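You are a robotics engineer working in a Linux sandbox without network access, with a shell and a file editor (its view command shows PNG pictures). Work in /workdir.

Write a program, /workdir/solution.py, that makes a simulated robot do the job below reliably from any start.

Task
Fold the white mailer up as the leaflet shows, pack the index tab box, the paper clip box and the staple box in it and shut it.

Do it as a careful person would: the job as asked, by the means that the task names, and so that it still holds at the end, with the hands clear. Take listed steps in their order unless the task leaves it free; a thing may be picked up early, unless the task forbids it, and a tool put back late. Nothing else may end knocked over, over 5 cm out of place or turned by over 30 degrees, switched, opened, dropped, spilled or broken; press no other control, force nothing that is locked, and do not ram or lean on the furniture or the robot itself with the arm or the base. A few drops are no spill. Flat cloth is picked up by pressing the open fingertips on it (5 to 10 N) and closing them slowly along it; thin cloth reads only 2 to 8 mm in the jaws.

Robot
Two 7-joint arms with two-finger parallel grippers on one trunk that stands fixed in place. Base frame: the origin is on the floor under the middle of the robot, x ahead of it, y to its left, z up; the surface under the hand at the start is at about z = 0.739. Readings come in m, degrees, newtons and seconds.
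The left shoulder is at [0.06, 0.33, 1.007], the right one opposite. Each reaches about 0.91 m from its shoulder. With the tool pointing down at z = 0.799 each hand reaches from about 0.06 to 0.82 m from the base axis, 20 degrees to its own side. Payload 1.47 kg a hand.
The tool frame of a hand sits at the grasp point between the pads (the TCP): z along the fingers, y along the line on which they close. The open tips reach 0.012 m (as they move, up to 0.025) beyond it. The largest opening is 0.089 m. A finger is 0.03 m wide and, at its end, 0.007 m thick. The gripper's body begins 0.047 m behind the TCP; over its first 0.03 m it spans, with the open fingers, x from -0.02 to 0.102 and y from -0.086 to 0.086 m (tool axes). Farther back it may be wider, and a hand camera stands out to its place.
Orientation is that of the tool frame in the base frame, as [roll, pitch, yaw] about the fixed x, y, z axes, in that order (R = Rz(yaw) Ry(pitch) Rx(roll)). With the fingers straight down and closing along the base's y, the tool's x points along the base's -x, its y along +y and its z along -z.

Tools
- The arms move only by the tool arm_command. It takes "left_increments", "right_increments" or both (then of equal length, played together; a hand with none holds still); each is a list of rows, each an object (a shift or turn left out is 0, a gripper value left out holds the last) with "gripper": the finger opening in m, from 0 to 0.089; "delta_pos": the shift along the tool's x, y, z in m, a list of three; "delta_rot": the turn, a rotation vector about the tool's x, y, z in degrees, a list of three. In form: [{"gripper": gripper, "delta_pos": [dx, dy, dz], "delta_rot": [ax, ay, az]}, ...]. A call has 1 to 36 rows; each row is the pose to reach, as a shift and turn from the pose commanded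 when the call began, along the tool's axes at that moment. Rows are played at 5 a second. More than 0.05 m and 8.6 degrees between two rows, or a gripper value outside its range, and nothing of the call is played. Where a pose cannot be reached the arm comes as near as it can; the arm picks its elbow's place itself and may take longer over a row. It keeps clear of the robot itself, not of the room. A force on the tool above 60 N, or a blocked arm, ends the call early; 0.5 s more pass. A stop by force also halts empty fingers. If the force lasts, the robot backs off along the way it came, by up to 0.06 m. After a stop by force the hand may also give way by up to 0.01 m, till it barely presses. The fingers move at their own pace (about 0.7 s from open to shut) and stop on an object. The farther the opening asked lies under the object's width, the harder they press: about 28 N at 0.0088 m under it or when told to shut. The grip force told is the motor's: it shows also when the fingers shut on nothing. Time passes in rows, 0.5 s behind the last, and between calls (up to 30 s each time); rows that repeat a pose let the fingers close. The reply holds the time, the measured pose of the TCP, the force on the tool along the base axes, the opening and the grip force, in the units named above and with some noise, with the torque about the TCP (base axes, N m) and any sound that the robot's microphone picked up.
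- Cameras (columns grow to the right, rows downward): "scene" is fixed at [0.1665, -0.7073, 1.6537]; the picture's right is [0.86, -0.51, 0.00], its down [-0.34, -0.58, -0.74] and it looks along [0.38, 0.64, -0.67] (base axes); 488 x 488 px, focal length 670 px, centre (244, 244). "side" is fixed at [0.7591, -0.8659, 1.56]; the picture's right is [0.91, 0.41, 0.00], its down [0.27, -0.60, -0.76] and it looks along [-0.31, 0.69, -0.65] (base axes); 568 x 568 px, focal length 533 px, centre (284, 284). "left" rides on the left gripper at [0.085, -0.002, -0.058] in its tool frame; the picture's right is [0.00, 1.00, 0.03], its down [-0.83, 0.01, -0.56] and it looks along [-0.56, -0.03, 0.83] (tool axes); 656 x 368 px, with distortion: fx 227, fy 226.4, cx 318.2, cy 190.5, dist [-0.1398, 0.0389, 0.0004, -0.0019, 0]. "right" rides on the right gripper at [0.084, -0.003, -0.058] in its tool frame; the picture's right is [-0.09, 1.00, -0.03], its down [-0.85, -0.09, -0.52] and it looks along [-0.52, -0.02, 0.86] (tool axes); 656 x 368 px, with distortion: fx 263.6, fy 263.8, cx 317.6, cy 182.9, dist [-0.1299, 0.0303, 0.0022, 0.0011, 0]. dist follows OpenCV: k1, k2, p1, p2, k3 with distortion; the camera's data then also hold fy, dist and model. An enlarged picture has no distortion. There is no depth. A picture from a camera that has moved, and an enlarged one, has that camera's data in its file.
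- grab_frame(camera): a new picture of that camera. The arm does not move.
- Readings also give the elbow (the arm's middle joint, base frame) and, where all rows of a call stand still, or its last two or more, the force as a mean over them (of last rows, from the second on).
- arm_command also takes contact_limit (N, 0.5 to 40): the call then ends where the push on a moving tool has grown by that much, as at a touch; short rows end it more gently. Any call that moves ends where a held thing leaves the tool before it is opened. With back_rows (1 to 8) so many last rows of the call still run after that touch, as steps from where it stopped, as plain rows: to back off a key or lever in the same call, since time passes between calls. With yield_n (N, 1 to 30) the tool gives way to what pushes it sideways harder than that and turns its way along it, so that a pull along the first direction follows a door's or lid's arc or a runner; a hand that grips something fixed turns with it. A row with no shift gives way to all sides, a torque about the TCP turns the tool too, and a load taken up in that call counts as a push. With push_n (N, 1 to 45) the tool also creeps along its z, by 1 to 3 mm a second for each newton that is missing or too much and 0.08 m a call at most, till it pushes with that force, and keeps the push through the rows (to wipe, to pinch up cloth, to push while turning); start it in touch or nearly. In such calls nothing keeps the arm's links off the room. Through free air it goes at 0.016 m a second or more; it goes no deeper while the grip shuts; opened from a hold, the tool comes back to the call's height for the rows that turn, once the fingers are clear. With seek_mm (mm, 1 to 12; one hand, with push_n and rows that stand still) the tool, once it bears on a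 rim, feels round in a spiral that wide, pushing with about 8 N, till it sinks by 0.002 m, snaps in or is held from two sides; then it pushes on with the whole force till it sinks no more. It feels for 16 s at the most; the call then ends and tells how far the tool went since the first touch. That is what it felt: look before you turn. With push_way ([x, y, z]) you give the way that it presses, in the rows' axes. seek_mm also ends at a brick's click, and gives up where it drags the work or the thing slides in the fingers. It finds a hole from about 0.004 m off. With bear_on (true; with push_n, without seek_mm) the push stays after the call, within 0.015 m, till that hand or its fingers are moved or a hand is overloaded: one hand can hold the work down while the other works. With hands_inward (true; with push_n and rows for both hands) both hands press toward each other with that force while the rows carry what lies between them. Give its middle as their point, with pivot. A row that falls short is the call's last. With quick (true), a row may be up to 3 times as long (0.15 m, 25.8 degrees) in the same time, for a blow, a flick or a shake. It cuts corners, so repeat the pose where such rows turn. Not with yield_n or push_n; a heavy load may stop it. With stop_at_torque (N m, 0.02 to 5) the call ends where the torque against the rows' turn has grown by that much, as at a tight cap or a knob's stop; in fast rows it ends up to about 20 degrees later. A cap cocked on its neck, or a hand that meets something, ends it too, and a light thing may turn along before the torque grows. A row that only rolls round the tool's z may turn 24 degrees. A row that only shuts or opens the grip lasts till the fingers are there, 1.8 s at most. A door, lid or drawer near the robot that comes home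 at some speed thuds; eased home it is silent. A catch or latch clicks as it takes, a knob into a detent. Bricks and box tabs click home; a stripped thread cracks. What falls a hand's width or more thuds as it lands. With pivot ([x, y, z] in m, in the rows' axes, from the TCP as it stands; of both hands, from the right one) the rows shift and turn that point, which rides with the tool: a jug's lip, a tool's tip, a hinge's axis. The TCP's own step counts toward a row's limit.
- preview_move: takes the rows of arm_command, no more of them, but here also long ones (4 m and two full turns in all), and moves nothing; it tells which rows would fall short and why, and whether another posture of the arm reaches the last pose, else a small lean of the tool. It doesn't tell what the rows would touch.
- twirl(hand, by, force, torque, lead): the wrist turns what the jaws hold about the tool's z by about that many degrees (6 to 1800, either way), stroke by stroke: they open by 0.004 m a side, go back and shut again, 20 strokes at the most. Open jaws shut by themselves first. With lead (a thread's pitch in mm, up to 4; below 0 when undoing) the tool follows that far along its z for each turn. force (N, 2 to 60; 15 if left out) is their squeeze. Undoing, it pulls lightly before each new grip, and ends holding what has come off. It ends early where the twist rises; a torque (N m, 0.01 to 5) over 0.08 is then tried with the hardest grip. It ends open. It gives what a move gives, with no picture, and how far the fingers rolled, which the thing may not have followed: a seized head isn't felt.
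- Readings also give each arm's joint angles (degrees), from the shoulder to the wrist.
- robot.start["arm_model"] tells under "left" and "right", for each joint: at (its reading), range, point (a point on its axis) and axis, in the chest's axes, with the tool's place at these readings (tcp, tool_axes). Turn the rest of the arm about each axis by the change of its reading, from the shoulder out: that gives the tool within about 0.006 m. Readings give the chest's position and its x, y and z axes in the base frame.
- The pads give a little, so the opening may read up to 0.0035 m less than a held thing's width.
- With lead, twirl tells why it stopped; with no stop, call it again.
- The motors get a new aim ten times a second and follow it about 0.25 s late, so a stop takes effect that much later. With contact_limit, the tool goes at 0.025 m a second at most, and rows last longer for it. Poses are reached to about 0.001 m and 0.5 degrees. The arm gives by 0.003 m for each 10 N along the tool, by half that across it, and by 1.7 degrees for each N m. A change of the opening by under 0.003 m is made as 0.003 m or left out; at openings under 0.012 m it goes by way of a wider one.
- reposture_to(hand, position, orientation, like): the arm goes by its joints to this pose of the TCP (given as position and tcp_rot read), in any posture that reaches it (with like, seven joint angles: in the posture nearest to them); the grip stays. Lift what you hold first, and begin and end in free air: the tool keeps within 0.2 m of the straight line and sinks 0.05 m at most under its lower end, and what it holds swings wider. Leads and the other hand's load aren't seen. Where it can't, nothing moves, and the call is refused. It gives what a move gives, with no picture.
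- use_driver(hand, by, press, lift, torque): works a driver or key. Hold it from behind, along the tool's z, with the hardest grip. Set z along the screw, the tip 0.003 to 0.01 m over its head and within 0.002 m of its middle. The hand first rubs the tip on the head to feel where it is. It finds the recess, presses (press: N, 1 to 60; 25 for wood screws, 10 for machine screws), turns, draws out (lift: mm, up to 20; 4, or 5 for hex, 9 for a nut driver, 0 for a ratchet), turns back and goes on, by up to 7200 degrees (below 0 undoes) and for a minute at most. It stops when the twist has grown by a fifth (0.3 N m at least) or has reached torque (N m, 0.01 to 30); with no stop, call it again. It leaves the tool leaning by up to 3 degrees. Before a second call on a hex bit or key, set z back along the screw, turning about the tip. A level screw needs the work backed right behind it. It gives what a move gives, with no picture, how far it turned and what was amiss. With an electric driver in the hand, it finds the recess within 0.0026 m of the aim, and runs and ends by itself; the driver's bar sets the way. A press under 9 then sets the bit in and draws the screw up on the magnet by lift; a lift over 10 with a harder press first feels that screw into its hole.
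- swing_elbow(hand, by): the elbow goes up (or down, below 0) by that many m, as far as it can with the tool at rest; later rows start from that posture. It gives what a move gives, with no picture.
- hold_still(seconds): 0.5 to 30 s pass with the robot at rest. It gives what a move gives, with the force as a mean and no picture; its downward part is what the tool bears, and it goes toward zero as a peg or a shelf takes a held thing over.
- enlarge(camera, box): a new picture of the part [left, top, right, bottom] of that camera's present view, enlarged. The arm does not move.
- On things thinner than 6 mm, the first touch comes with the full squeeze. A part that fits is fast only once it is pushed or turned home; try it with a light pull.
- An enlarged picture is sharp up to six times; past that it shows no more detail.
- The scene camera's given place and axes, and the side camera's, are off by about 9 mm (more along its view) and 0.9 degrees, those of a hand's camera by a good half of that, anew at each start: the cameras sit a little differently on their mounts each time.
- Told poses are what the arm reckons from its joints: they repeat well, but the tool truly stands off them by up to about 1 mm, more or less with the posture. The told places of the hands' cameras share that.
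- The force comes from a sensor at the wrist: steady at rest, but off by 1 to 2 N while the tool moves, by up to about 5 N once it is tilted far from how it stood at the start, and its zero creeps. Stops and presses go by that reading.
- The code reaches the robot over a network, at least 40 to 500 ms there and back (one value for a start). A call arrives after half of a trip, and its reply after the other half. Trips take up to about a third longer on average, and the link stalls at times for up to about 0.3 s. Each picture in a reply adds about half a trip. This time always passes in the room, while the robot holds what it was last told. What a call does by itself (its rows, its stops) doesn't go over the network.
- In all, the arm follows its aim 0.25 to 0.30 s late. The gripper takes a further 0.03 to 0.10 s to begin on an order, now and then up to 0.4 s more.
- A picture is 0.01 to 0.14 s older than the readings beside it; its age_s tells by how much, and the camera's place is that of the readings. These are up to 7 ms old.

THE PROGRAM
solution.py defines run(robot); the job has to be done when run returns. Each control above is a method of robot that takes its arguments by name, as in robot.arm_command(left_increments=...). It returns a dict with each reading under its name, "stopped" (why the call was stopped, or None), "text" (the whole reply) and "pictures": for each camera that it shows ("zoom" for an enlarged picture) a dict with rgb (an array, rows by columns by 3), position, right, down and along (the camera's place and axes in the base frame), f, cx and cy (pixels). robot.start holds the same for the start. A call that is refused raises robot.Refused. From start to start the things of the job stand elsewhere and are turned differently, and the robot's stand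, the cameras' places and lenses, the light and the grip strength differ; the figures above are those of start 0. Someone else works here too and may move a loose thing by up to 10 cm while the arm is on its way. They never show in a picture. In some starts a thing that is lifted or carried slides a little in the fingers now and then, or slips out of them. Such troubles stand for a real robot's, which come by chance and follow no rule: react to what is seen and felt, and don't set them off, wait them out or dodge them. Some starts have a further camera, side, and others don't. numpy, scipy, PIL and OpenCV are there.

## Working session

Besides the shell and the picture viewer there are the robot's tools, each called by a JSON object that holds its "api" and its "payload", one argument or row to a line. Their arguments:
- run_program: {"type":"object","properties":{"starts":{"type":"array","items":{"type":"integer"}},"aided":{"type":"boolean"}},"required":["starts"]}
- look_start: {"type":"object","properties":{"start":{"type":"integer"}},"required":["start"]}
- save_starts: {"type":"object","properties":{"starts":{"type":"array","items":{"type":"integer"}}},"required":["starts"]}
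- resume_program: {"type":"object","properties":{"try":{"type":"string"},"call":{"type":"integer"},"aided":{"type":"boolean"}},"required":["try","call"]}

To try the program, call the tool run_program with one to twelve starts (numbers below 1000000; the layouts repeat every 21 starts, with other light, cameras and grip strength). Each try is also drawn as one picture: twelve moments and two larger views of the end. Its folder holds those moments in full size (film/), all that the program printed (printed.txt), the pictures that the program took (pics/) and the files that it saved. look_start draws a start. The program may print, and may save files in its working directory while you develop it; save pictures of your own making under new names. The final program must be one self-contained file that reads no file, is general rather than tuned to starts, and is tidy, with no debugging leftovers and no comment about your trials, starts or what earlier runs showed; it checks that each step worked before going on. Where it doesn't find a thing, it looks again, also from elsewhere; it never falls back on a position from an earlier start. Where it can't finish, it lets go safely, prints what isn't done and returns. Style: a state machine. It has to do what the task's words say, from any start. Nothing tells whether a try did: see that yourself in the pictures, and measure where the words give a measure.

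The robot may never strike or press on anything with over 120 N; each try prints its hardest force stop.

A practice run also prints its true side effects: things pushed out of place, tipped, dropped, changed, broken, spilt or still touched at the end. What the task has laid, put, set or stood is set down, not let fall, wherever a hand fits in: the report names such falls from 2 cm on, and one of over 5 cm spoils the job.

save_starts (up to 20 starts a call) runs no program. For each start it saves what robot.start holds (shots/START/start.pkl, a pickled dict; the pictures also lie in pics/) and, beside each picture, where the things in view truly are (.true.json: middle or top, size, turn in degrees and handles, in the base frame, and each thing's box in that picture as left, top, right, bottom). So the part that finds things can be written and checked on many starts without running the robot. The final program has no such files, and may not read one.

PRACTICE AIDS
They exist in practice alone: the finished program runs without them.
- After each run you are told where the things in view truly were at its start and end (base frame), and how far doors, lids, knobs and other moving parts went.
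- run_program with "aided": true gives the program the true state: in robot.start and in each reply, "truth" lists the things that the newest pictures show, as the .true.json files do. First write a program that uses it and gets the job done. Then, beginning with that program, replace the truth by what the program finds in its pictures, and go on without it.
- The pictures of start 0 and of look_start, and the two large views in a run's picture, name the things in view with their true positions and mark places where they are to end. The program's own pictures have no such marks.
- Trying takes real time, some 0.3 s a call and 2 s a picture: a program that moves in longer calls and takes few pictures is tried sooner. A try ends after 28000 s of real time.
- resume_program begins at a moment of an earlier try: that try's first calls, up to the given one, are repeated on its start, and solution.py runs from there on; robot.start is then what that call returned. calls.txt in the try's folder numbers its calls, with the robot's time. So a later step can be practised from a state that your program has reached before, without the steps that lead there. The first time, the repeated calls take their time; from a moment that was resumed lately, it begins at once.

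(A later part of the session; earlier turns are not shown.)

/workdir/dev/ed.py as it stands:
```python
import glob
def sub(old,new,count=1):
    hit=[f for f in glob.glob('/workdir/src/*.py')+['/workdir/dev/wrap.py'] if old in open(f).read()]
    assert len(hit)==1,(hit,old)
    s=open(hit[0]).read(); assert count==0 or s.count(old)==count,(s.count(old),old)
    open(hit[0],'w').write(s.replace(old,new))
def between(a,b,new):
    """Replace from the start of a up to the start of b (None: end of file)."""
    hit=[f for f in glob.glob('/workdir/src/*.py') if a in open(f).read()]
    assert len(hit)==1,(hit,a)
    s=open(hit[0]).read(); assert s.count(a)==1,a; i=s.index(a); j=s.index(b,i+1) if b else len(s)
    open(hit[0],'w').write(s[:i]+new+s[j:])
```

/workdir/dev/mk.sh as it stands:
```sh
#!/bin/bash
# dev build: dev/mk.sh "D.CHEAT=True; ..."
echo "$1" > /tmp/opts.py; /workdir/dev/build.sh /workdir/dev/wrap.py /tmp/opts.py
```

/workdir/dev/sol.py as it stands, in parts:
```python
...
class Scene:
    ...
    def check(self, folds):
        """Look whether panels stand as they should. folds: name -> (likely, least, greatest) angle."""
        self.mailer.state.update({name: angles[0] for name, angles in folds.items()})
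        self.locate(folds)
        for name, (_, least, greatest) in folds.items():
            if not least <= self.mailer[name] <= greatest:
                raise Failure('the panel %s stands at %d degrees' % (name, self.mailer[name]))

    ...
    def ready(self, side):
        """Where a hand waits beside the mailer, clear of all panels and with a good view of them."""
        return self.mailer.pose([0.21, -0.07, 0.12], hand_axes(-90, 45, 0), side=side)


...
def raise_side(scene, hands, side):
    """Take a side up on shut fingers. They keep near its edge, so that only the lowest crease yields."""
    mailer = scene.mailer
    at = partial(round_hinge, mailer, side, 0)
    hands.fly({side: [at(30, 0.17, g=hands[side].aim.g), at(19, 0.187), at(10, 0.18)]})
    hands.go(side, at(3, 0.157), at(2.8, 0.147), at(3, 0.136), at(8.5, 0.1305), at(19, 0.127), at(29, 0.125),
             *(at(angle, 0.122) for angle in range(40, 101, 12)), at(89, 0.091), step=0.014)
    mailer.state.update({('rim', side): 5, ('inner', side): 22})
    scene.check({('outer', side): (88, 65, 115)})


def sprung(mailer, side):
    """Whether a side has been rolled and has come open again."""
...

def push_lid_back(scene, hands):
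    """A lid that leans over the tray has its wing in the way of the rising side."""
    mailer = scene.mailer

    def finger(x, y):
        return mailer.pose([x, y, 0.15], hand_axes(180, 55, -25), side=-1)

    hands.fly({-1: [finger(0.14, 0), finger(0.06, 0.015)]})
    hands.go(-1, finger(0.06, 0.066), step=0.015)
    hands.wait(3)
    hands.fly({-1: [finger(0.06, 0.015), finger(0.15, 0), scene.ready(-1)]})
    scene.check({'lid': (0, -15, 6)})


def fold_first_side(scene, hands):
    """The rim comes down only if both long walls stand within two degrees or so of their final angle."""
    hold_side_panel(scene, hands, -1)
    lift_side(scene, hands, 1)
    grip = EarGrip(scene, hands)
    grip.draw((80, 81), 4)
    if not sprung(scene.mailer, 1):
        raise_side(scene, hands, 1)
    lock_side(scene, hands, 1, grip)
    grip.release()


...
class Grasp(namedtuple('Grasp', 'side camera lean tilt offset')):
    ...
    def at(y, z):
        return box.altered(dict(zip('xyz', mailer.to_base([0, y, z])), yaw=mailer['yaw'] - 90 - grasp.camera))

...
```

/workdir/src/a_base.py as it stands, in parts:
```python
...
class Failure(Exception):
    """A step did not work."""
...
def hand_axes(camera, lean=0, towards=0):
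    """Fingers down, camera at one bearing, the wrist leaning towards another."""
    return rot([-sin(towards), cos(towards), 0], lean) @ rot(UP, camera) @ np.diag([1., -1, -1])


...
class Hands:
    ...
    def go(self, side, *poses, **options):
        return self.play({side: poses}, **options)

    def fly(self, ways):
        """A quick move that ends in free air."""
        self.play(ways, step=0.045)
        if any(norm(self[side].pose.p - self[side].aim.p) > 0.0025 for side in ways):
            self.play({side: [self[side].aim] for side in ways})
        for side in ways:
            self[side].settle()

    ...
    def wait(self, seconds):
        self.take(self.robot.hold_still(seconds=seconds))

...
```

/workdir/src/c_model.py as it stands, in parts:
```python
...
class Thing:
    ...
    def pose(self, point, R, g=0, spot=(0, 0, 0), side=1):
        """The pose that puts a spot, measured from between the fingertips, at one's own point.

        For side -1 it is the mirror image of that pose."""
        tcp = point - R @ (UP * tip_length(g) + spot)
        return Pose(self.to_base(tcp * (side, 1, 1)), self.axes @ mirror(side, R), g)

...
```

```bash
cd /workdir && cat > /tmp/e4.py <<'E'
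from ed import *
between("def push_lid_back(","def fold_first_side(",'''def push_lid_back(scene, hands):
    """A lid that leans over the tray has its wing in the way of the rising side."""
    def finger(x, y):
        return scene.mailer.pose([x, y, 0.21], hand_axes(180, 15, -70), side=-1)

    hands.fly({-1: [finger(0.15, -0.02), finger(0, 0.005)]})
    hands.go(-1, finger(0, 0.08), step=0.015)
    hands.wait(5)
    hands.fly({-1: [finger(0, 0.005), finger(0.15, -0.02), scene.ready(-1)]})
    scene.check({'lid': (2, -15, 8)})


''')
sub("""at(29, 0.125),
             *(at(angle, 0.122) for angle in range(40, 101, 12)), at(89, 0.091), step=0.014)
""","""at(29, 0.125),
             at(40, 0.122), at(52, 0.122), step=0.014)
    if hands.go(side, *(at(angle, 0.122) for angle in range(64, 101, 12)), step=0.014, contact_limit=12):
        hands.go(side, at(55, 0.135), step=0.014)
        raise Failure('the rising side has caught on something')
    hands.go(side, at(89, 0.091), step=0.014)
""")
E
dev/py /tmp/e4.py && dev/mk.sh "ATTEMPTS=3"; cat src/h_lid.py
```

```text
# ---------------------------------------------------------------- the lid

HALF_SHUT = 42                          # the wings are in the tray and the tuck flap still swings free


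def on_lid(lid, x, along, under=0):
    """A point by the lid, which leans forward by this angle."""
    return (0, 0.055, 0.067) + rot(X, lid) @ (x, -under, along)


def on_tuck(lid, tuck, x, along, over=0):
    return on_lid(lid, x, 0.1038 + along * cos(tuck) + over * sin(tuck), along * sin(tuck) - over * cos(tuck))


def wing_pose(mailer, side, lid, wing, g, up=0, out=0):
    point = on_lid(lid, 0.0825 + 0.036 * cos(wing) + out, 0.066 + up, 0.036 * sin(wing))
    return mailer.pose(point, rot(X, lid) @ hand_axes(-wing), g, side=side)


def saddle(mailer, lid, tuck, on=0.055, out=0.042, gap=0, x=0.01):
    """Open jaws astride the tuck flap's crease: one fingertip on the lid, the other on the flap."""
    a, b = on_lid(lid, x, on, -BOARD / 2), on_tuck(lid, tuck, x, out, BOARD / 2)
    R = rot(X, bearing(((b - a)[2], (a - b)[1])) - 90) @ hand_axes(0)
    return mailer.pose((a + b) / 2 - R[:, 2] * gap, R, min(norm(b - a), WIDEST))


def fold_wings(scene, hands):
    """Pinch both wings, turn them in and lead them into the tray with the lid half shut."""
    mailer = scene.mailer

    def both(*keys):
        return {side: [wing_pose(mailer, side, lid, max(wing, mailer['wing', side]), *more) for lid, wing, *more in keys]
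                for side in SIDES}

    scene.turn_hands({side: mailer.pose([0.2, -0.08, 0], hand_axes(-90), side=side) for side in SIDES})
    scene.approach(lambda: {side: [scene.ready(side)] for side in SIDES})
    start = mailer['lid'] + mailer['back'] - 90
    if start > 36 or mailer['tuck'] > 20:
        return
    hands.fly({side: [mailer.pose([0.15, -0.03, 0.19], hand_axes(-60), 0.04, side=side), *way]
               for side, way in both((start, 0, 0.04, 0.045)).items()})
    hands.play(both((start, 0, 0.04, 0.02), (start, 0, 0.04), (start, 0, 0), (start, 0, 0)))
    check_pinch(hands, *SIDES)
    hands.play(both(*((start, wing, 0) for wing in np.linspace(8, 97, 12))))
    hands.play(both(*((lid, 97, 0) for lid in np.linspace(start, HALF_SHUT + 1, 8))))
    mailer.state.update({'back': 91, 'lid': HALF_SHUT, ('wing', 1): 90, ('wing', -1): 90})


def tucked(mailer):
    _, y, z = on_tuck(mailer['lid'], mailer['tuck'], 0, 0.06)
    return y > -0.062 and z < 0.06


def fold_tuck(scene, hands):
    """Fold the tuck flap with the right hand and pass it to the left. One holds the mailer throughout."""
    mailer = scene.mailer

    def off_wing(side):
        hands.go(side, *(wing_pose(mailer, side, HALF_SHUT, 92, *key)
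                         for key in ((0,), (0.016,), (0.016, 0.035), (0.016, 0.04, 0.08))))

    def pinch(lid, tuck, g, x=0.058):
        R = rot(X, min(lid + tuck, 122)) @ hand_axes(180, 90, 0)
        return mailer.pose(on_tuck(lid, tuck, x, 0.034), R, g, side=-1)

    if tucked(mailer):
        return
    by_wings = hands[1].pinches()
    if by_wings:
        off_wing(-1)
    else:
        hold_wall(scene, hands, 1, 30)
    lid, start = mailer['lid'], max(mailer['tuck'], 0)
    g = 0.05 - 0.03 * sin(start)
    hands.fly({-1: [pinch(lid, start, g, x) for x in (0.16, 0.1 if by_wings else 0.115)]})
    scene.locate()
    hands.go(-1, *(pinch(lid, start, opening) for opening in (g, 0, 0)))
    check_pinch(hands, -1)
    if by_wings:
        off_wing(1)
    else:
        hands.go(-1, *(pinch(angle, start, 0) for angle in np.linspace(lid, HALF_SHUT, 6)))
        hands.lift_off(1)
    astride_crease = partial(saddle, mailer, HALF_SHUT, out=0.036)
    hands.fly({1: [mailer.pose([0.17, -0.02, 0.18], hand_axes(-45)), astride_crease(start, gap=0.04, x=0.08),
                   astride_crease(start, gap=0.015)]})
    hands.go(1, astride_crease(start))
    mailer.state.update(lid=HALF_SHUT, tuck=72)
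    mailer.lock({('wing', side): 88.5 for side in SIDES})
    angles = np.linspace(start + 8, 80, 11)
    hands.play({1: [astride_crease(tuck - 8) for tuck in angles], -1: [pinch(HALF_SHUT, tuck, 0) for tuck in angles]})
    hands.go(1, saddle(mailer, HALF_SHUT, 80))
    hands.go(-1, pinch(HALF_SHUT, 80, 0.014))
    hands.go(-1, pinch(HALF_SHUT, 80, 0.014, 0.1))
    hands.fly({-1: [on_wall(mailer, -1, 0.03, 0.03)._replace(g=0.014)]})


def tuck_in(scene, hands):
    """Lead the tuck flap in behind the front wall, and the lid on till it stays down."""
    mailer = scene.mailer

    def on_top(lid, gap=0):
        return pad_pose(mailer, on_lid(lid, 0.01, 0.06, -BOARD / 2) + UP * gap, hand_axes(0, 20, -90), Y, 0.07)

    hold_wall(scene, hands, -1, 32)
    if tucked(mailer):
        return
    hands.go(1, *(saddle(mailer, *key) for key in ((44, 88), (46, 96), (48, 104), (50, 111))), step=0.012)
    mailer.state.update(lid=48, tuck=110)
    scene.locate()
    hands.go(1, *(saddle(mailer, *key) for key in (
        (50, 111), (54, 112, 0.057), (58, 112, 0.059, 0.04), (62, 111, 0.06, 0.037), (68, 106, 0.06, 0.031),
        (71, 102, 0.06, 0.028), (74, 98, 0.06, 0.025))))
    hands.go(1, *map(on_top, (78, 82, 86)))
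    hands.fly({1: [on_top(86, 0.025), on_top(86, 0.09)]})
    mailer.state.update(lid=80, tuck=98)
    scene.locate(['lid'])
    if not tucked(mailer):
        raise Failure('it stays outside the front wall')


def press_lid(scene, hands):
    mailer = scene.mailer

    def finger(lid, gap, x=0):
        return fingertip(mailer, on_lid(lid, x, 0.085, -BOARD / 2 - gap), rot(X, lid) @ Y, hand_axes(0))

    hands.fly({1: [finger(mailer['lid'], gap) for gap in (0.05, 0.045, 0.04, 0.02)]})
    hands.go(1, *(finger(lid, -0.002) for lid in np.linspace(min(mailer['lid'], 85), 90, 6)))
    hands.go(1, finger(90, -0.009), step=0.002)
    hands.go(1, finger(90, 0), finger(90, 0.05, 0.05))
    hands.lift_off(-1)
    hands.fly({side: [scene.ready(side)] for side in SIDES})
    mailer.state.update(tuck=90)
    scene.check({'lid': (90, 85, 100)})
```

{"api": "run_program", "payload": {
  "starts": [82,163,149,152,78,76],
  "aided": true
}}

```text
start 82: the program ran to its end; ended at 823 s after 564 calls; force stops 0; side effects: none; picture: runs/108_start82/film.png
truly, at the start (base frame, m): white mailer middle [0.518, -0.089, 0.75], turned -105.0 degrees; index tab box middle [0.602, -0.426, 0.757], turned -107.0 degrees; white mailer inside top [0.522, -0.09, 0.752], turned -105.0 degrees; paper clip box middle [0.849, -0.23, 0.757], turned 19.0 degrees; staple box middle [0.559, 0.209, 0.757], turned 7.0 degrees; white mailer left front ear middle [0.466, 0.043, 0.75], turned to -0.0 degrees (shut 90.0, open 0.0); white mailer left outer wall middle [0.551, 0.033, 0.75], turned to -0.0 degrees (shut 90.0, open 0.0); white mailer left wall top middle [0.56, 0.067, 0.75], turned to 0.0 degrees (shut 90.0, open 0.0); white mailer front wall middle [0.435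, -0.066, 0.75], turned to 0.0 degrees (shut 90.0, open 0.0); white mailer left inner wall middle [0.57, 0.101, 0.75], turned to 0.0 degrees (shut 90.0, open 0.0); white mailer left back ear middle [0.63, -0.001, 0.75], turned to 0.0 degrees (shut 90.0, open 0.0); white mailer right inner wall middle [0.466, -0.279, 0.75], turned to 0.0 degrees (shut 90.0, open 0.0); white mailer right wall top middle [0.475, -0.245, 0.75], turned to 0.0 degrees (shut 90.0, open 0.0); white mailer right outer wall middle [0.485, -0.21, 0.75], turned to -0.0 degrees (shut 90.0, open 0.0); white mailer back wall middle [0.602, -0.111, 0.75], turned to -0.0 degrees (shut 90.0, open 0.0); white mailer right front ear middle [0.406, -0.176, 0.75], turned to -0.0 degrees (shut 90.0, open 0.0)
truly, at the end (base frame, m): white mailer middle [0.434, 0.0, 0.75], turned 90.0 degrees; index tab box middle [0.434, -0.001, 0.76], turned 180.0 degrees; white mailer inside top [0.43, 0.0, 0.752], turned 90.0 degrees; paper clip box middle [0.43, -0.001, 0.777], turned 0.0 degrees; staple box middle [0.429, -0.001, 0.793], turned 1.0 degrees; white mailer left wall top middle [0.434, -0.091, 0.815], turned to 93.8 degrees (shut 90.0, open 0.0); white mailer right wall top middle [0.434, 0.09, 0.815], turned to 92.7 degrees (shut 90.0, open 0.0); white mailer left front ear middle [0.465, -0.09, 0.782], turned to 89.5 degrees (shut 90.0, open 0.0); white mailer right front ear middle [0.464, 0.09, 0.782], turned to 89.5 degrees (shut 90.0, open 0.0); white mailer left outer wall middle [0.434, -0.094, 0.783], turned to 89.6 degrees (shut 90.0, open 0.0); white mailer right outer wall middle [0.434, 0.093, 0.783], turned to 89.6 degrees (shut 90.0, open 0.0); white mailer left inner wall middle [0.434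, -0.087, 0.783], turned to 85.6 degrees (shut 90.0, open 0.0); white mailer left lid wing middle [0.433, -0.083, 0.789], turned to 89.0 degrees (shut 90.0, open 0.0); white mailer right inner wall middle [0.434, 0.086, 0.783], turned to 86.6 degrees (shut 90.0, open 0.0); white mailer right lid wing middle [0.432, 0.082, 0.789], turned to 89.1 degrees (shut 90.0, open 0.0); white mailer left back ear middle [0.405, -0.091, 0.781], turned to 89.5 degrees (shut 90.0, open 0.0)
truly, parts that move: white mailer left front ear turns from 90 (shut) to 0 (open) degrees: -0 at the start, -11.5 to 172 on the way, 89.5 at the end; white mailer left outer wall turns from 90 (shut) to 0 (open) degrees: -0 at the start, -0.1 to 90.5 on the way, 89.6 at the end; white mailer left wall top turns from 90 (shut) to 0 (open) degrees: 0 at the start, 0 to 99.2 on the way, 93.8 at the end; white mailer front wall turns from 90 (shut) to 0 (open) degrees: 0 at the start, 0 to 142.1 on the way, 89.2 at the end; white mailer left inner wall turns from 90 (shut) to 0 (open) degrees: 0 at the start, 0 to 109.9 on the way, 85.6 at the end; white mailer left back ear turns from 90 (shut) to 0 (open) degrees: 0 at the start, -14.7 to 169.7 on the way, 89.5 at the end; white mailer right inner wall turns from 90 (shut) to 0 (open) degrees: 0 at the start, 0 to 109.2 on the way, 86.6 at the end; white mailer right wall top turns from 90 (shut) to 0 (open) degrees: 0 at the start, 0 to 98.9 on the way, 92.7 at the end
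The mailer is folded, packed and shut.

start 163: the program ran to its end; ended at 806 s after 575 calls; force stops 0; side effects: none; picture: runs/108_start163/film.png
truly, at the start (base frame, m): white mailer middle [0.547, 0.064, 0.747], turned 75.0 degrees; index tab box middle [0.861, -0.062, 0.754], turned -39.0 degrees; white mailer inside top [0.543, 0.065, 0.749], turned 75.0 degrees; paper clip box middle [0.587, 0.354, 0.754], turned 56.0 degrees; staple box middle [0.793, -0.363, 0.754], turned -168.0 degrees; white mailer left inner wall middle [0.495, -0.126, 0.747], turned to 0.0 degrees (shut 90.0, open 0.0); white mailer left wall top middle [0.504, -0.092, 0.747], turned to 0.0 degrees (shut 90.0, open 0.0); white mailer right lid wing middle [0.409, 0.211, 0.747], turned to 0.0 degrees (shut 90.0, open 0.0); white mailer right back ear middle [0.495, 0.196, 0.747], turned to 0.0 degrees (shut 90.0, open 0.0); white mailer left outer wall middle [0.514, -0.058, 0.747], turned to -0.0 degrees (shut 90.0, open 0.0); white mailer lid middle [0.381, 0.109, 0.747], turned to -0.0 degrees (shut 90.0, open 0.0); white mailer back wall middle [0.463, 0.087, 0.747], turned to -0.0 degrees (shut 90.0, open 0.0); white mailer left back ear middle [0.435, -0.023, 0.747], turned to 0.0 degrees (shut 90.0, open 0.0); white mailer tuck flap middle [0.303, 0.131, 0.747], turned to -0.0 degrees (shut 90.0, open 0.0); white mailer left front ear middle [0.599, -0.068, 0.747], turned to -0.0 degrees (shut 90.0, open 0.0); white mailer right outer wall middle [0.58, 0.185, 0.747], turned to -0.0 degrees (shut 90.0, open 0.0)
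truly, at the end (base frame, m): white mailer middle [0.428, -0.001, 0.747], turned 90.0 degrees; index tab box middle [0.428, -0.002, 0.757], turned 0.0 degrees; white mailer inside top [0.424, -0.001, 0.749], turned 90.0 degrees; paper clip box middle [0.425, 0.0, 0.774], turned 1.0 degrees; white mailer left wall top middle [0.428, -0.091, 0.812], turned to 94.0 degrees (shut 90.0, open 0.0); white mailer right wall top middle [0.427, 0.09, 0.812], turned to 92.9 degrees (shut 90.0, open 0.0); white mailer left front ear middle [0.459, -0.09, 0.779], turned to 89.5 degrees (shut 90.0, open 0.0); white mailer right front ear middle [0.457, 0.09, 0.779], turned to 89.5 degrees (shut 90.0, open 0.0); white mailer left outer wall middle [0.428, -0.094, 0.78], turned to 89.6 degrees (shut 90.0, open 0.0); white mailer right outer wall middle [0.427, 0.093, 0.78], turned to 89.6 degrees (shut 90.0, open 0.0); white mailer left inner wall middle [0.428, -0.087, 0.78], turned to 85.4 degrees (shut 90.0, open 0.0); white mailer left lid wing middle [0.427, -0.083, 0.786], turned to 89.0 degrees (shut 90.0, open 0.0); white mailer right inner wall middle [0.427, 0.086, 0.78], turned to 86.4 degrees (shut 90.0, open 0.0); white mailer right lid wing middle [0.426, 0.082, 0.786], turned to 89.1 degrees (shut 90.0, open 0.0); white mailer left back ear middle [0.399, -0.091, 0.778], turned to 89.5 degrees (shut 90.0, open 0.0); white mailer right back ear middle [0.397, 0.089, 0.778], turned to 89.5 degrees (shut 90.0, open 0.0)
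truly, parts that move: white mailer left inner wall turns from 90 (shut) to 0 (open) degrees: 0 at the start, 0 to 110.8 on the way, 85.4 at the end; white mailer left wall top turns from 90 (shut) to 0 (open) degrees: 0 at the start, 0 to 99.3 on the way, 94 at the end; white mailer right lid wing turns from 90 (shut) to 0 (open) degrees: 0 at the start, -0.2 to 97.3 on the way, 89.1 at the end; white mailer right back ear turns from 90 (shut) to 0 (open) degrees: 0 at the start, -8.1 to 172 on the way, 89.5 at the end; white mailer left outer wall turns from 90 (shut) to 0 (open) degrees: -0 at the start, -0.1 to 90.5 on the way, 89.6 at the end; white mailer lid turns from 90 (shut) to 0 (open) degrees: -0 at the start, -8.6 to 91.4 on the way, 91.4 at the end; white mailer back wall turns from 90 (shut) to 0 (open) degrees: -0 at the start, -0 to 140.5 on the way, 91.2 at the end; white mailer left back ear turns from 90 (shut) to 0 (open) degrees: 0 at the start, -7.9 to 169.5 on the way, 89.5 at the end
The mailer is folded, packed and shut.

start 149: the program ran to its end; ended at 953 s after 551 calls; force stops 0; side effects: none; picture: runs/108_start149/film.png
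truly, at the start (base frame, m): white mailer middle [0.675, 0.019, 0.75], turned 116.0 degrees; index tab box middle [0.771, -0.277, 0.757], turned -175.0 degrees; white mailer inside top [0.672, 0.018, 0.752], turned 116.0 degrees; paper clip box middle [0.654, 0.344, 0.758], turned 121.0 degrees; staple box middle [0.622, -0.222, 0.757], turned -146.0 degrees; white mailer right lid wing middle [0.475, 0.039, 0.75], turned to 0.0 degrees (shut 90.0, open 0.0); white mailer right back ear middle [0.549, 0.084, 0.75], turned to 0.0 degrees (shut 90.0, open 0.0); white mailer tuck flap middle [0.449, -0.092, 0.75], turned to -0.0 degrees (shut 90.0, open 0.0); white mailer right inner wall middle [0.588, 0.196, 0.75], turned to 0.0 degrees (shut 90.0, open 0.0); white mailer right wall top middle [0.604, 0.165, 0.75], turned to 0.0 degrees (shut 90.0, open 0.0); white mailer left lid wing middle [0.568, -0.151, 0.75], turned to 0.0 degrees (shut 90.0, open 0.0); white mailer lid middle [0.522, -0.056, 0.75], turned to -0.0 degrees (shut 90.0, open 0.0); white mailer right outer wall middle [0.62, 0.132, 0.75], turned to -0.0 degrees (shut 90.0, open 0.0); white mailer back wall middle [0.598, -0.019, 0.75], turned to -0.0 degrees (shut 90.0, open 0.0); white mailer left back ear middle [0.649, -0.12, 0.75], turned to 0.0 degrees (shut 90.0, open 0.0); white mailer right front ear middle [0.701, 0.159, 0.75], turned to -0.0 degrees (shut 90.0, open 0.0)
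truly, at the end (base frame, m): white mailer middle [0.441, -0.001, 0.75], turned 89.0 degrees; index tab box middle [0.433, -0.001, 0.76], turned 179.0 degrees; white mailer inside top [0.437, -0.001, 0.752], turned 89.0 degrees; paper clip box middle [0.44, -0.002, 0.776], turned 180.0 degrees; staple box middle [0.44, 0.0, 0.792], turned 179.0 degrees; white mailer left wall top middle [0.44, -0.091, 0.815], turned to 94.4 degrees (shut 90.0, open 0.0); white mailer right wall top middle [0.442, 0.089, 0.815], turned to 91.9 degrees (shut 90.0, open 0.0); white mailer left front ear middle [0.47, -0.091, 0.782], turned to 89.5 degrees (shut 90.0, open 0.0); white mailer right front ear middle [0.472, 0.089, 0.782], turned to 89.5 degrees (shut 90.0, open 0.0); white mailer left outer wall middle [0.44, -0.095, 0.783], turned to 89.6 degrees (shut 90.0, open 0.0); white mailer right outer wall middle [0.442, 0.092, 0.783], turned to 89.6 degrees (shut 90.0, open 0.0); white mailer left inner wall middle [0.44, -0.088, 0.783], turned to 86.0 degrees (shut 90.0, open 0.0); white mailer left lid wing middle [0.439, -0.084, 0.789], turned to 88.0 degrees (shut 90.0, open 0.0); white mailer right inner wall middle [0.442, 0.085, 0.783], turned to 87.4 degrees (shut 90.0, open 0.0); white mailer right lid wing middle [0.44, 0.081, 0.789], turned to 89.1 degrees (shut 90.0, open 0.0); white mailer left back ear middle [0.41, -0.091, 0.781], turned to 89.5 degrees (shut 90.0, open 0.0)
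truly, parts that move: white mailer right lid wing turns from 90 (shut) to 0 (open) degrees: 0 at the start, 0 to 98.3 on the way, 89.1 at the end; white mailer right back ear turns from 90 (shut) to 0 (open) degrees: 0 at the start, -20.4 to 172 on the way, 89.5 at the end; white mailer tuck flap turns from 90 (shut) to 0 (open) degrees: -0 at the start, -1.7 to 109.7 on the way, 88.2 at the end; white mailer right inner wall turns from 90 (shut) to 0 (open) degrees: 0 at the start, 0 to 109.4 on the way, 87.4 at the end; white mailer right wall top turns from 90 (shut) to 0 (open) degrees: 0 at the start, 0 to 98.5 on the way, 91.9 at the end; white mailer left lid wing turns from 90 (shut) to 0 (open) degrees: 0 at the start, -0.2 to 96.4 on the way, 88 at the end; white mailer lid turns from 90 (shut) to 0 (open) degrees: -0 at the start, -7.7 to 91.4 on the way, 91.4 at the end; white mailer right outer wall turns from 90 (shut) to 0 (open) degrees: -0 at the start, -0 to 90.6 on the way, 89.6 at the end
The mailer is folded, packed and shut.

start 152: the program ran to its end; ended at 888 s after 565 calls; force stops 0; side effects: none; picture: runs/108_start152/film.png
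truly, at the start (base frame, m): white mailer middle [0.54, -0.046, 0.751], turned -68.0 degrees; index tab box middle [0.886, -0.343, 0.757], turned 169.0 degrees; white mailer inside top [0.543, -0.045, 0.753], turned -68.0 degrees; paper clip box middle [0.524, 0.33, 0.758], turned -17.0 degrees; staple box middle [0.415, -0.259, 0.758], turned -91.0 degrees; white mailer right inner wall middle [0.614, -0.228, 0.751], turned to 0.0 degrees (shut 90.0, open 0.0); white mailer right wall top middle [0.601, -0.196, 0.751], turned to 0.0 degrees (shut 90.0, open 0.0); white mailer right front ear middle [0.504, -0.184, 0.751], turned to -0.0 degrees (shut 90.0, open 0.0); white mailer right outer wall middle [0.587, -0.163, 0.751], turned to -0.0 degrees (shut 90.0, open 0.0); white mailer left inner wall middle [0.465, 0.136, 0.751], turned to 0.0 degrees (shut 90.0, open 0.0); white mailer right back ear middle [0.661, -0.119, 0.751], turned to 0.0 degrees (shut 90.0, open 0.0); white mailer left wall top middle [0.478, 0.104, 0.751], turned to 0.0 degrees (shut 90.0, open 0.0); white mailer left outer wall middle [0.492, 0.071, 0.751], turned to -0.0 degrees (shut 90.0, open 0.0); white mailer left front ear middle [0.418, 0.027, 0.751], turned to -0.0 degrees (shut 90.0, open 0.0); white mailer front wall middle [0.46, -0.079, 0.751], turned to 0.0 degrees (shut 90.0, open 0.0); white mailer left back ear middle [0.575, 0.092, 0.751], turned to 0.0 degrees (shut 90.0, open 0.0)
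truly, at the end (base frame, m): white mailer middle [0.433, -0.002, 0.751], turned 88.0 degrees; index tab box middle [0.428, -0.001, 0.76], turned 178.0 degrees; white mailer inside top [0.429, -0.002, 0.753], turned 88.0 degrees; paper clip box middle [0.431, -0.001, 0.777], turned -2.0 degrees; staple box middle [0.429, -0.001, 0.793], turned 178.0 degrees; white mailer left wall top middle [0.43, -0.092, 0.816], turned to 94.7 degrees (shut 90.0, open 0.0); white mailer right wall top middle [0.436, 0.088, 0.816], turned to 92.9 degrees (shut 90.0, open 0.0); white mailer left front ear middle [0.46, -0.093, 0.783], turned to 89.5 degrees (shut 90.0, open 0.0); white mailer right front ear middle [0.467, 0.087, 0.783], turned to 89.5 degrees (shut 90.0, open 0.0); white mailer left outer wall middle [0.43, -0.095, 0.784], turned to 89.6 degrees (shut 90.0, open 0.0); white mailer right outer wall middle [0.436, 0.092, 0.784], turned to 89.6 degrees (shut 90.0, open 0.0); white mailer left inner wall middle [0.43, -0.088, 0.784], turned to 85.3 degrees (shut 90.0, open 0.0); white mailer left lid wing middle [0.429, -0.084, 0.79], turned to 88.3 degrees (shut 90.0, open 0.0); white mailer right inner wall middle [0.436, 0.085, 0.784], turned to 86.5 degrees (shut 90.0, open 0.0); white mailer right lid wing middle [0.435, 0.081, 0.79], turned to 89.1 degrees (shut 90.0, open 0.0); white mailer left back ear middle [0.4, -0.091, 0.782], turned to 89.5 degrees (shut 90.0, open 0.0)
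truly, parts that move: white mailer right inner wall turns from 90 (shut) to 0 (open) degrees: 0 at the start, 0 to 109.1 on the way, 86.5 at the end; white mailer right wall top turns from 90 (shut) to 0 (open) degrees: 0 at the start, -0.1 to 99.1 on the way, 92.9 at the end; white mailer right front ear turns from 90 (shut) to 0 (open) degrees: -0 at the start, -14.5 to 172 on the way, 89.5 at the end; white mailer right outer wall turns from 90 (shut) to 0 (open) degrees: -0 at the start, -0.1 to 90.4 on the way, 89.6 at the end; white mailer left inner wall turns from 90 (shut) to 0 (open) degrees: 0 at the start, 0 to 107.5 on the way, 85.3 at the end; white mailer right back ear turns from 90 (shut) to 0 (open) degrees: 0 at the start, -20 to 172 on the way, 89.5 at the end; white mailer left wall top turns from 90 (shut) to 0 (open) degrees: 0 at the start, 0 to 99 on the way, 94.7 at the end; white mailer left outer wall turns from 90 (shut) to 0 (open) degrees: -0 at the start, -0.1 to 90.5 on the way, 89.6 at the end
The mailer is folded, packed and shut.

start 78: the program ran to its end; ended at 1000 s after 750 calls; force stops 0; side effects: none; picture: runs/108_start78/film.png
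truly, at the start (base frame, m): white mailer middle [0.524, 0.028, 0.734], turned -107.0 degrees; index tab box middle [0.409, 0.287, 0.74], turned -8.0 degrees; white mailer inside top [0.528, 0.027, 0.735], turned -107.0 degrees; paper clip box middle [0.665, -0.225, 0.74], turned -91.0 degrees; staple box middle [0.515, -0.324, 0.741], turned 157.0 degrees; white mailer left front ear middle [0.477, 0.162, 0.734], turned to -0.0 degrees (shut 90.0, open 0.0); white mailer front wall middle [0.442, 0.054, 0.734], turned to 0.0 degrees (shut 90.0, open 0.0); white mailer left outer wall middle [0.562, 0.148, 0.734], turned to -0.0 degrees (shut 90.0, open 0.0); white mailer left wall top middle [0.573, 0.182, 0.734], turned to 0.0 degrees (shut 90.0, open 0.0); white mailer left inner wall middle [0.584, 0.216, 0.734], turned to 0.0 degrees (shut 90.0, open 0.0); white mailer left back ear middle [0.64, 0.111, 0.734], turned to 0.0 degrees (shut 90.0, open 0.0); white mailer right front ear middle [0.409, -0.055, 0.734], turned to -0.0 degrees (shut 90.0, open 0.0); white mailer back wall middle [0.607, 0.002, 0.734], turned to -0.0 degrees (shut 90.0, open 0.0); white mailer right inner wall middle [0.465, -0.16, 0.734], turned to 0.0 degrees (shut 90.0, open 0.0); white mailer right outer wall middle [0.487, -0.092, 0.734], turned to -0.0 degrees (shut 90.0, open 0.0); white mailer right wall top middle [0.476, -0.127, 0.734], turned to 0.0 degrees (shut 90.0, open 0.0)
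truly, at the end (base frame, m): white mailer middle [0.446, -0.002, 0.734], turned 90.0 degrees; index tab box middle [0.439, -0.002, 0.743], turned 0.0 degrees; white mailer inside top [0.442, -0.002, 0.735], turned 90.0 degrees; staple box middle [0.443, -0.002, 0.776], turned 179.0 degrees; white mailer left wall top middle [0.445, -0.092, 0.798], turned to 94.7 degrees (shut 90.0, open 0.0); white mailer right wall top middle [0.446, 0.088, 0.798], turned to 93.2 degrees (shut 90.0, open 0.0); white mailer left front ear middle [0.475, -0.092, 0.765], turned to 89.5 degrees (shut 90.0, open 0.0); white mailer right front ear middle [0.477, 0.088, 0.765], turned to 89.5 degrees (shut 90.0, open 0.0); white mailer left outer wall middle [0.445, -0.096, 0.766], turned to 89.6 degrees (shut 90.0, open 0.0); white mailer right outer wall middle [0.446, 0.091, 0.766], turned to 89.6 degrees (shut 90.0, open 0.0); white mailer left inner wall middle [0.445, -0.089, 0.766], turned to 85.7 degrees (shut 90.0, open 0.0); white mailer left lid wing middle [0.444, -0.085, 0.772], turned to 88.0 degrees (shut 90.0, open 0.0); white mailer right inner wall middle [0.446, 0.084, 0.766], turned to 86.2 degrees (shut 90.0, open 0.0); white mailer right lid wing middle [0.445, 0.08, 0.772], turned to 89.1 degrees (shut 90.0, open 0.0); white mailer left back ear middle [0.415, -0.092, 0.764], turned to 89.5 degrees (shut 90.0, open 0.0); white mailer lid middle [0.445, -0.002, 0.796], turned to 91.4 degrees (shut 90.0, open 0.0)
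truly, parts that move: white mailer left front ear turns from 90 (shut) to 0 (open) degrees: -0 at the start, -20.5 to 172 on the way, 89.5 at the end; white mailer front wall turns from 90 (shut) to 0 (open) degrees: 0 at the start, -0.1 to 145.5 on the way, 89.2 at the end; white mailer left outer wall turns from 90 (shut) to 0 (open) degrees: -0 at the start, -0.1 to 90.4 on the way, 89.6 at the end; white mailer left wall top turns from 90 (shut) to 0 (open) degrees: 0 at the start, -0.1 to 99 on the way, 94.7 at the end; white mailer left inner wall turns from 90 (shut) to 0 (open) degrees: 0 at the start, 0 to 110 on the way, 85.7 at the end; white mailer left back ear turns from 90 (shut) to 0 (open) degrees: 0 at the start, -20.7 to 170.2 on the way, 89.5 at the end; white mailer right front ear turns from 90 (shut) to 0 (open) degrees: -0 at the start, -20.5 to 172 on the way, 89.5 at the end; white mailer back wall turns from 90 (shut) to 0 (open) degrees: -0 at the start, -0 to 145.2 on the way, 91.2 at the end
Could not lift the back wall: it has slipped off the finger.
The mailer is folded, packed and shut.

start 76: the program ran to its end; ended at 920 s after 549 calls; force stops 0; side effects: none; picture: runs/108_start76/film.png
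truly, at the start (base frame, m): white mailer middle [0.62, -0.024, 0.74], turned 144.0 degrees; index tab box middle [0.562, 0.354, 0.746], turned -103.0 degrees; white mailer inside top [0.618, -0.028, 0.742], turned 144.0 degrees; paper clip box middle [0.707, -0.211, 0.747], turned -171.0 degrees; staple box middle [0.611, -0.335, 0.747], turned -94.0 degrees; white mailer tuck flap middle [0.473, -0.23, 0.74], turned to -0.0 degrees (shut 90.0, open 0.0); white mailer left lid wing middle [0.607, -0.225, 0.74], turned to 0.0 degrees (shut 90.0, open 0.0); white mailer lid middle [0.52, -0.164, 0.74], turned to -0.0 degrees (shut 90.0, open 0.0); white mailer left back ear middle [0.663, -0.16, 0.74], turned to 0.0 degrees (shut 90.0, open 0.0); white mailer back wall middle [0.57, -0.095, 0.74], turned to -0.0 degrees (shut 90.0, open 0.0); white mailer right lid wing middle [0.434, -0.102, 0.74], turned to 0.0 degrees (shut 90.0, open 0.0); white mailer right inner wall middle [0.46, 0.09, 0.74], turned to 0.0 degrees (shut 90.0, open 0.0); white mailer right wall top middle [0.489, 0.07, 0.74], turned to 0.0 degrees (shut 90.0, open 0.0); white mailer right back ear middle [0.478, -0.027, 0.74], turned to 0.0 degrees (shut 90.0, open 0.0); white mailer right outer wall middle [0.518, 0.049, 0.74], turned to -0.0 degrees (shut 90.0, open 0.0); white mailer right front ear middle [0.577, 0.111, 0.74], turned to -0.0 degrees (shut 90.0, open 0.0)
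truly, at the end (base frame, m): white mailer middle [0.433, 0.0, 0.74], turned 90.0 degrees; index tab box middle [0.432, 0.0, 0.749], turned -180.0 degrees; white mailer inside top [0.429, 0.0, 0.742], turned 90.0 degrees; paper clip box middle [0.427, 0.001, 0.765], turned 179.0 degrees; staple box middle [0.429, 0.0, 0.782], turned 179.0 degrees; white mailer left wall top middle [0.432, -0.09, 0.805], turned to 94.8 degrees (shut 90.0, open 0.0); white mailer right wall top middle [0.434, 0.091, 0.805], turned to 93.3 degrees (shut 90.0, open 0.0); white mailer left front ear middle [0.463, -0.09, 0.772], turned to 89.5 degrees (shut 90.0, open 0.0); white mailer right front ear middle [0.464, 0.09, 0.772], turned to 89.5 degrees (shut 90.0, open 0.0); white mailer left outer wall middle [0.432, -0.093, 0.773], turned to 89.6 degrees (shut 90.0, open 0.0); white mailer left inner wall middle [0.432, -0.086, 0.773], turned to 85.6 degrees (shut 90.0, open 0.0); white mailer right outer wall middle [0.434, 0.094, 0.773], turned to 89.6 degrees (shut 90.0, open 0.0); white mailer left lid wing middle [0.431, -0.082, 0.779], turned to 88.0 degrees (shut 90.0, open 0.0); white mailer right inner wall middle [0.434, 0.087, 0.773], turned to 86.1 degrees (shut 90.0, open 0.0); white mailer right lid wing middle [0.432, 0.083, 0.779], turned to 89.1 degrees (shut 90.0, open 0.0); white mailer left back ear middle [0.403, -0.089, 0.771], turned to 89.5 degrees (shut 90.0, open 0.0)
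truly, parts that move: white mailer tuck flap turns from 90 (shut) to 0 (open) degrees: -0 at the start, -1.6 to 107 on the way, 88.2 at the end; white mailer left lid wing turns from 90 (shut) to 0 (open) degrees: 0 at the start, 0 to 95.7 on the way, 88 at the end; white mailer lid turns from 90 (shut) to 0 (open) degrees: -0 at the start, -9.1 to 91.4 on the way, 91.4 at the end; white mailer left back ear turns from 90 (shut) to 0 (open) degrees: 0 at the start, -18.7 to 169.2 on the way, 89.5 at the end; white mailer back wall turns from 90 (shut) to 0 (open) degrees: -0 at the start, -0 to 144.6 on the way, 91.2 at the end; white mailer right lid wing turns from 90 (shut) to 0 (open) degrees: 0 at the start, -0.2 to 99 on the way, 89.1 at the end; white mailer right inner wall turns from 90 (shut) to 0 (open) degrees: 0 at the start, 0 to 110.4 on the way, 86.1 at the end; white mailer right wall top turns from 90 (shut) to 0 (open) degrees: 0 at the start, 0 to 98.4 on the way, 93.3 at the end
The mailer is folded, packed and shut.
```

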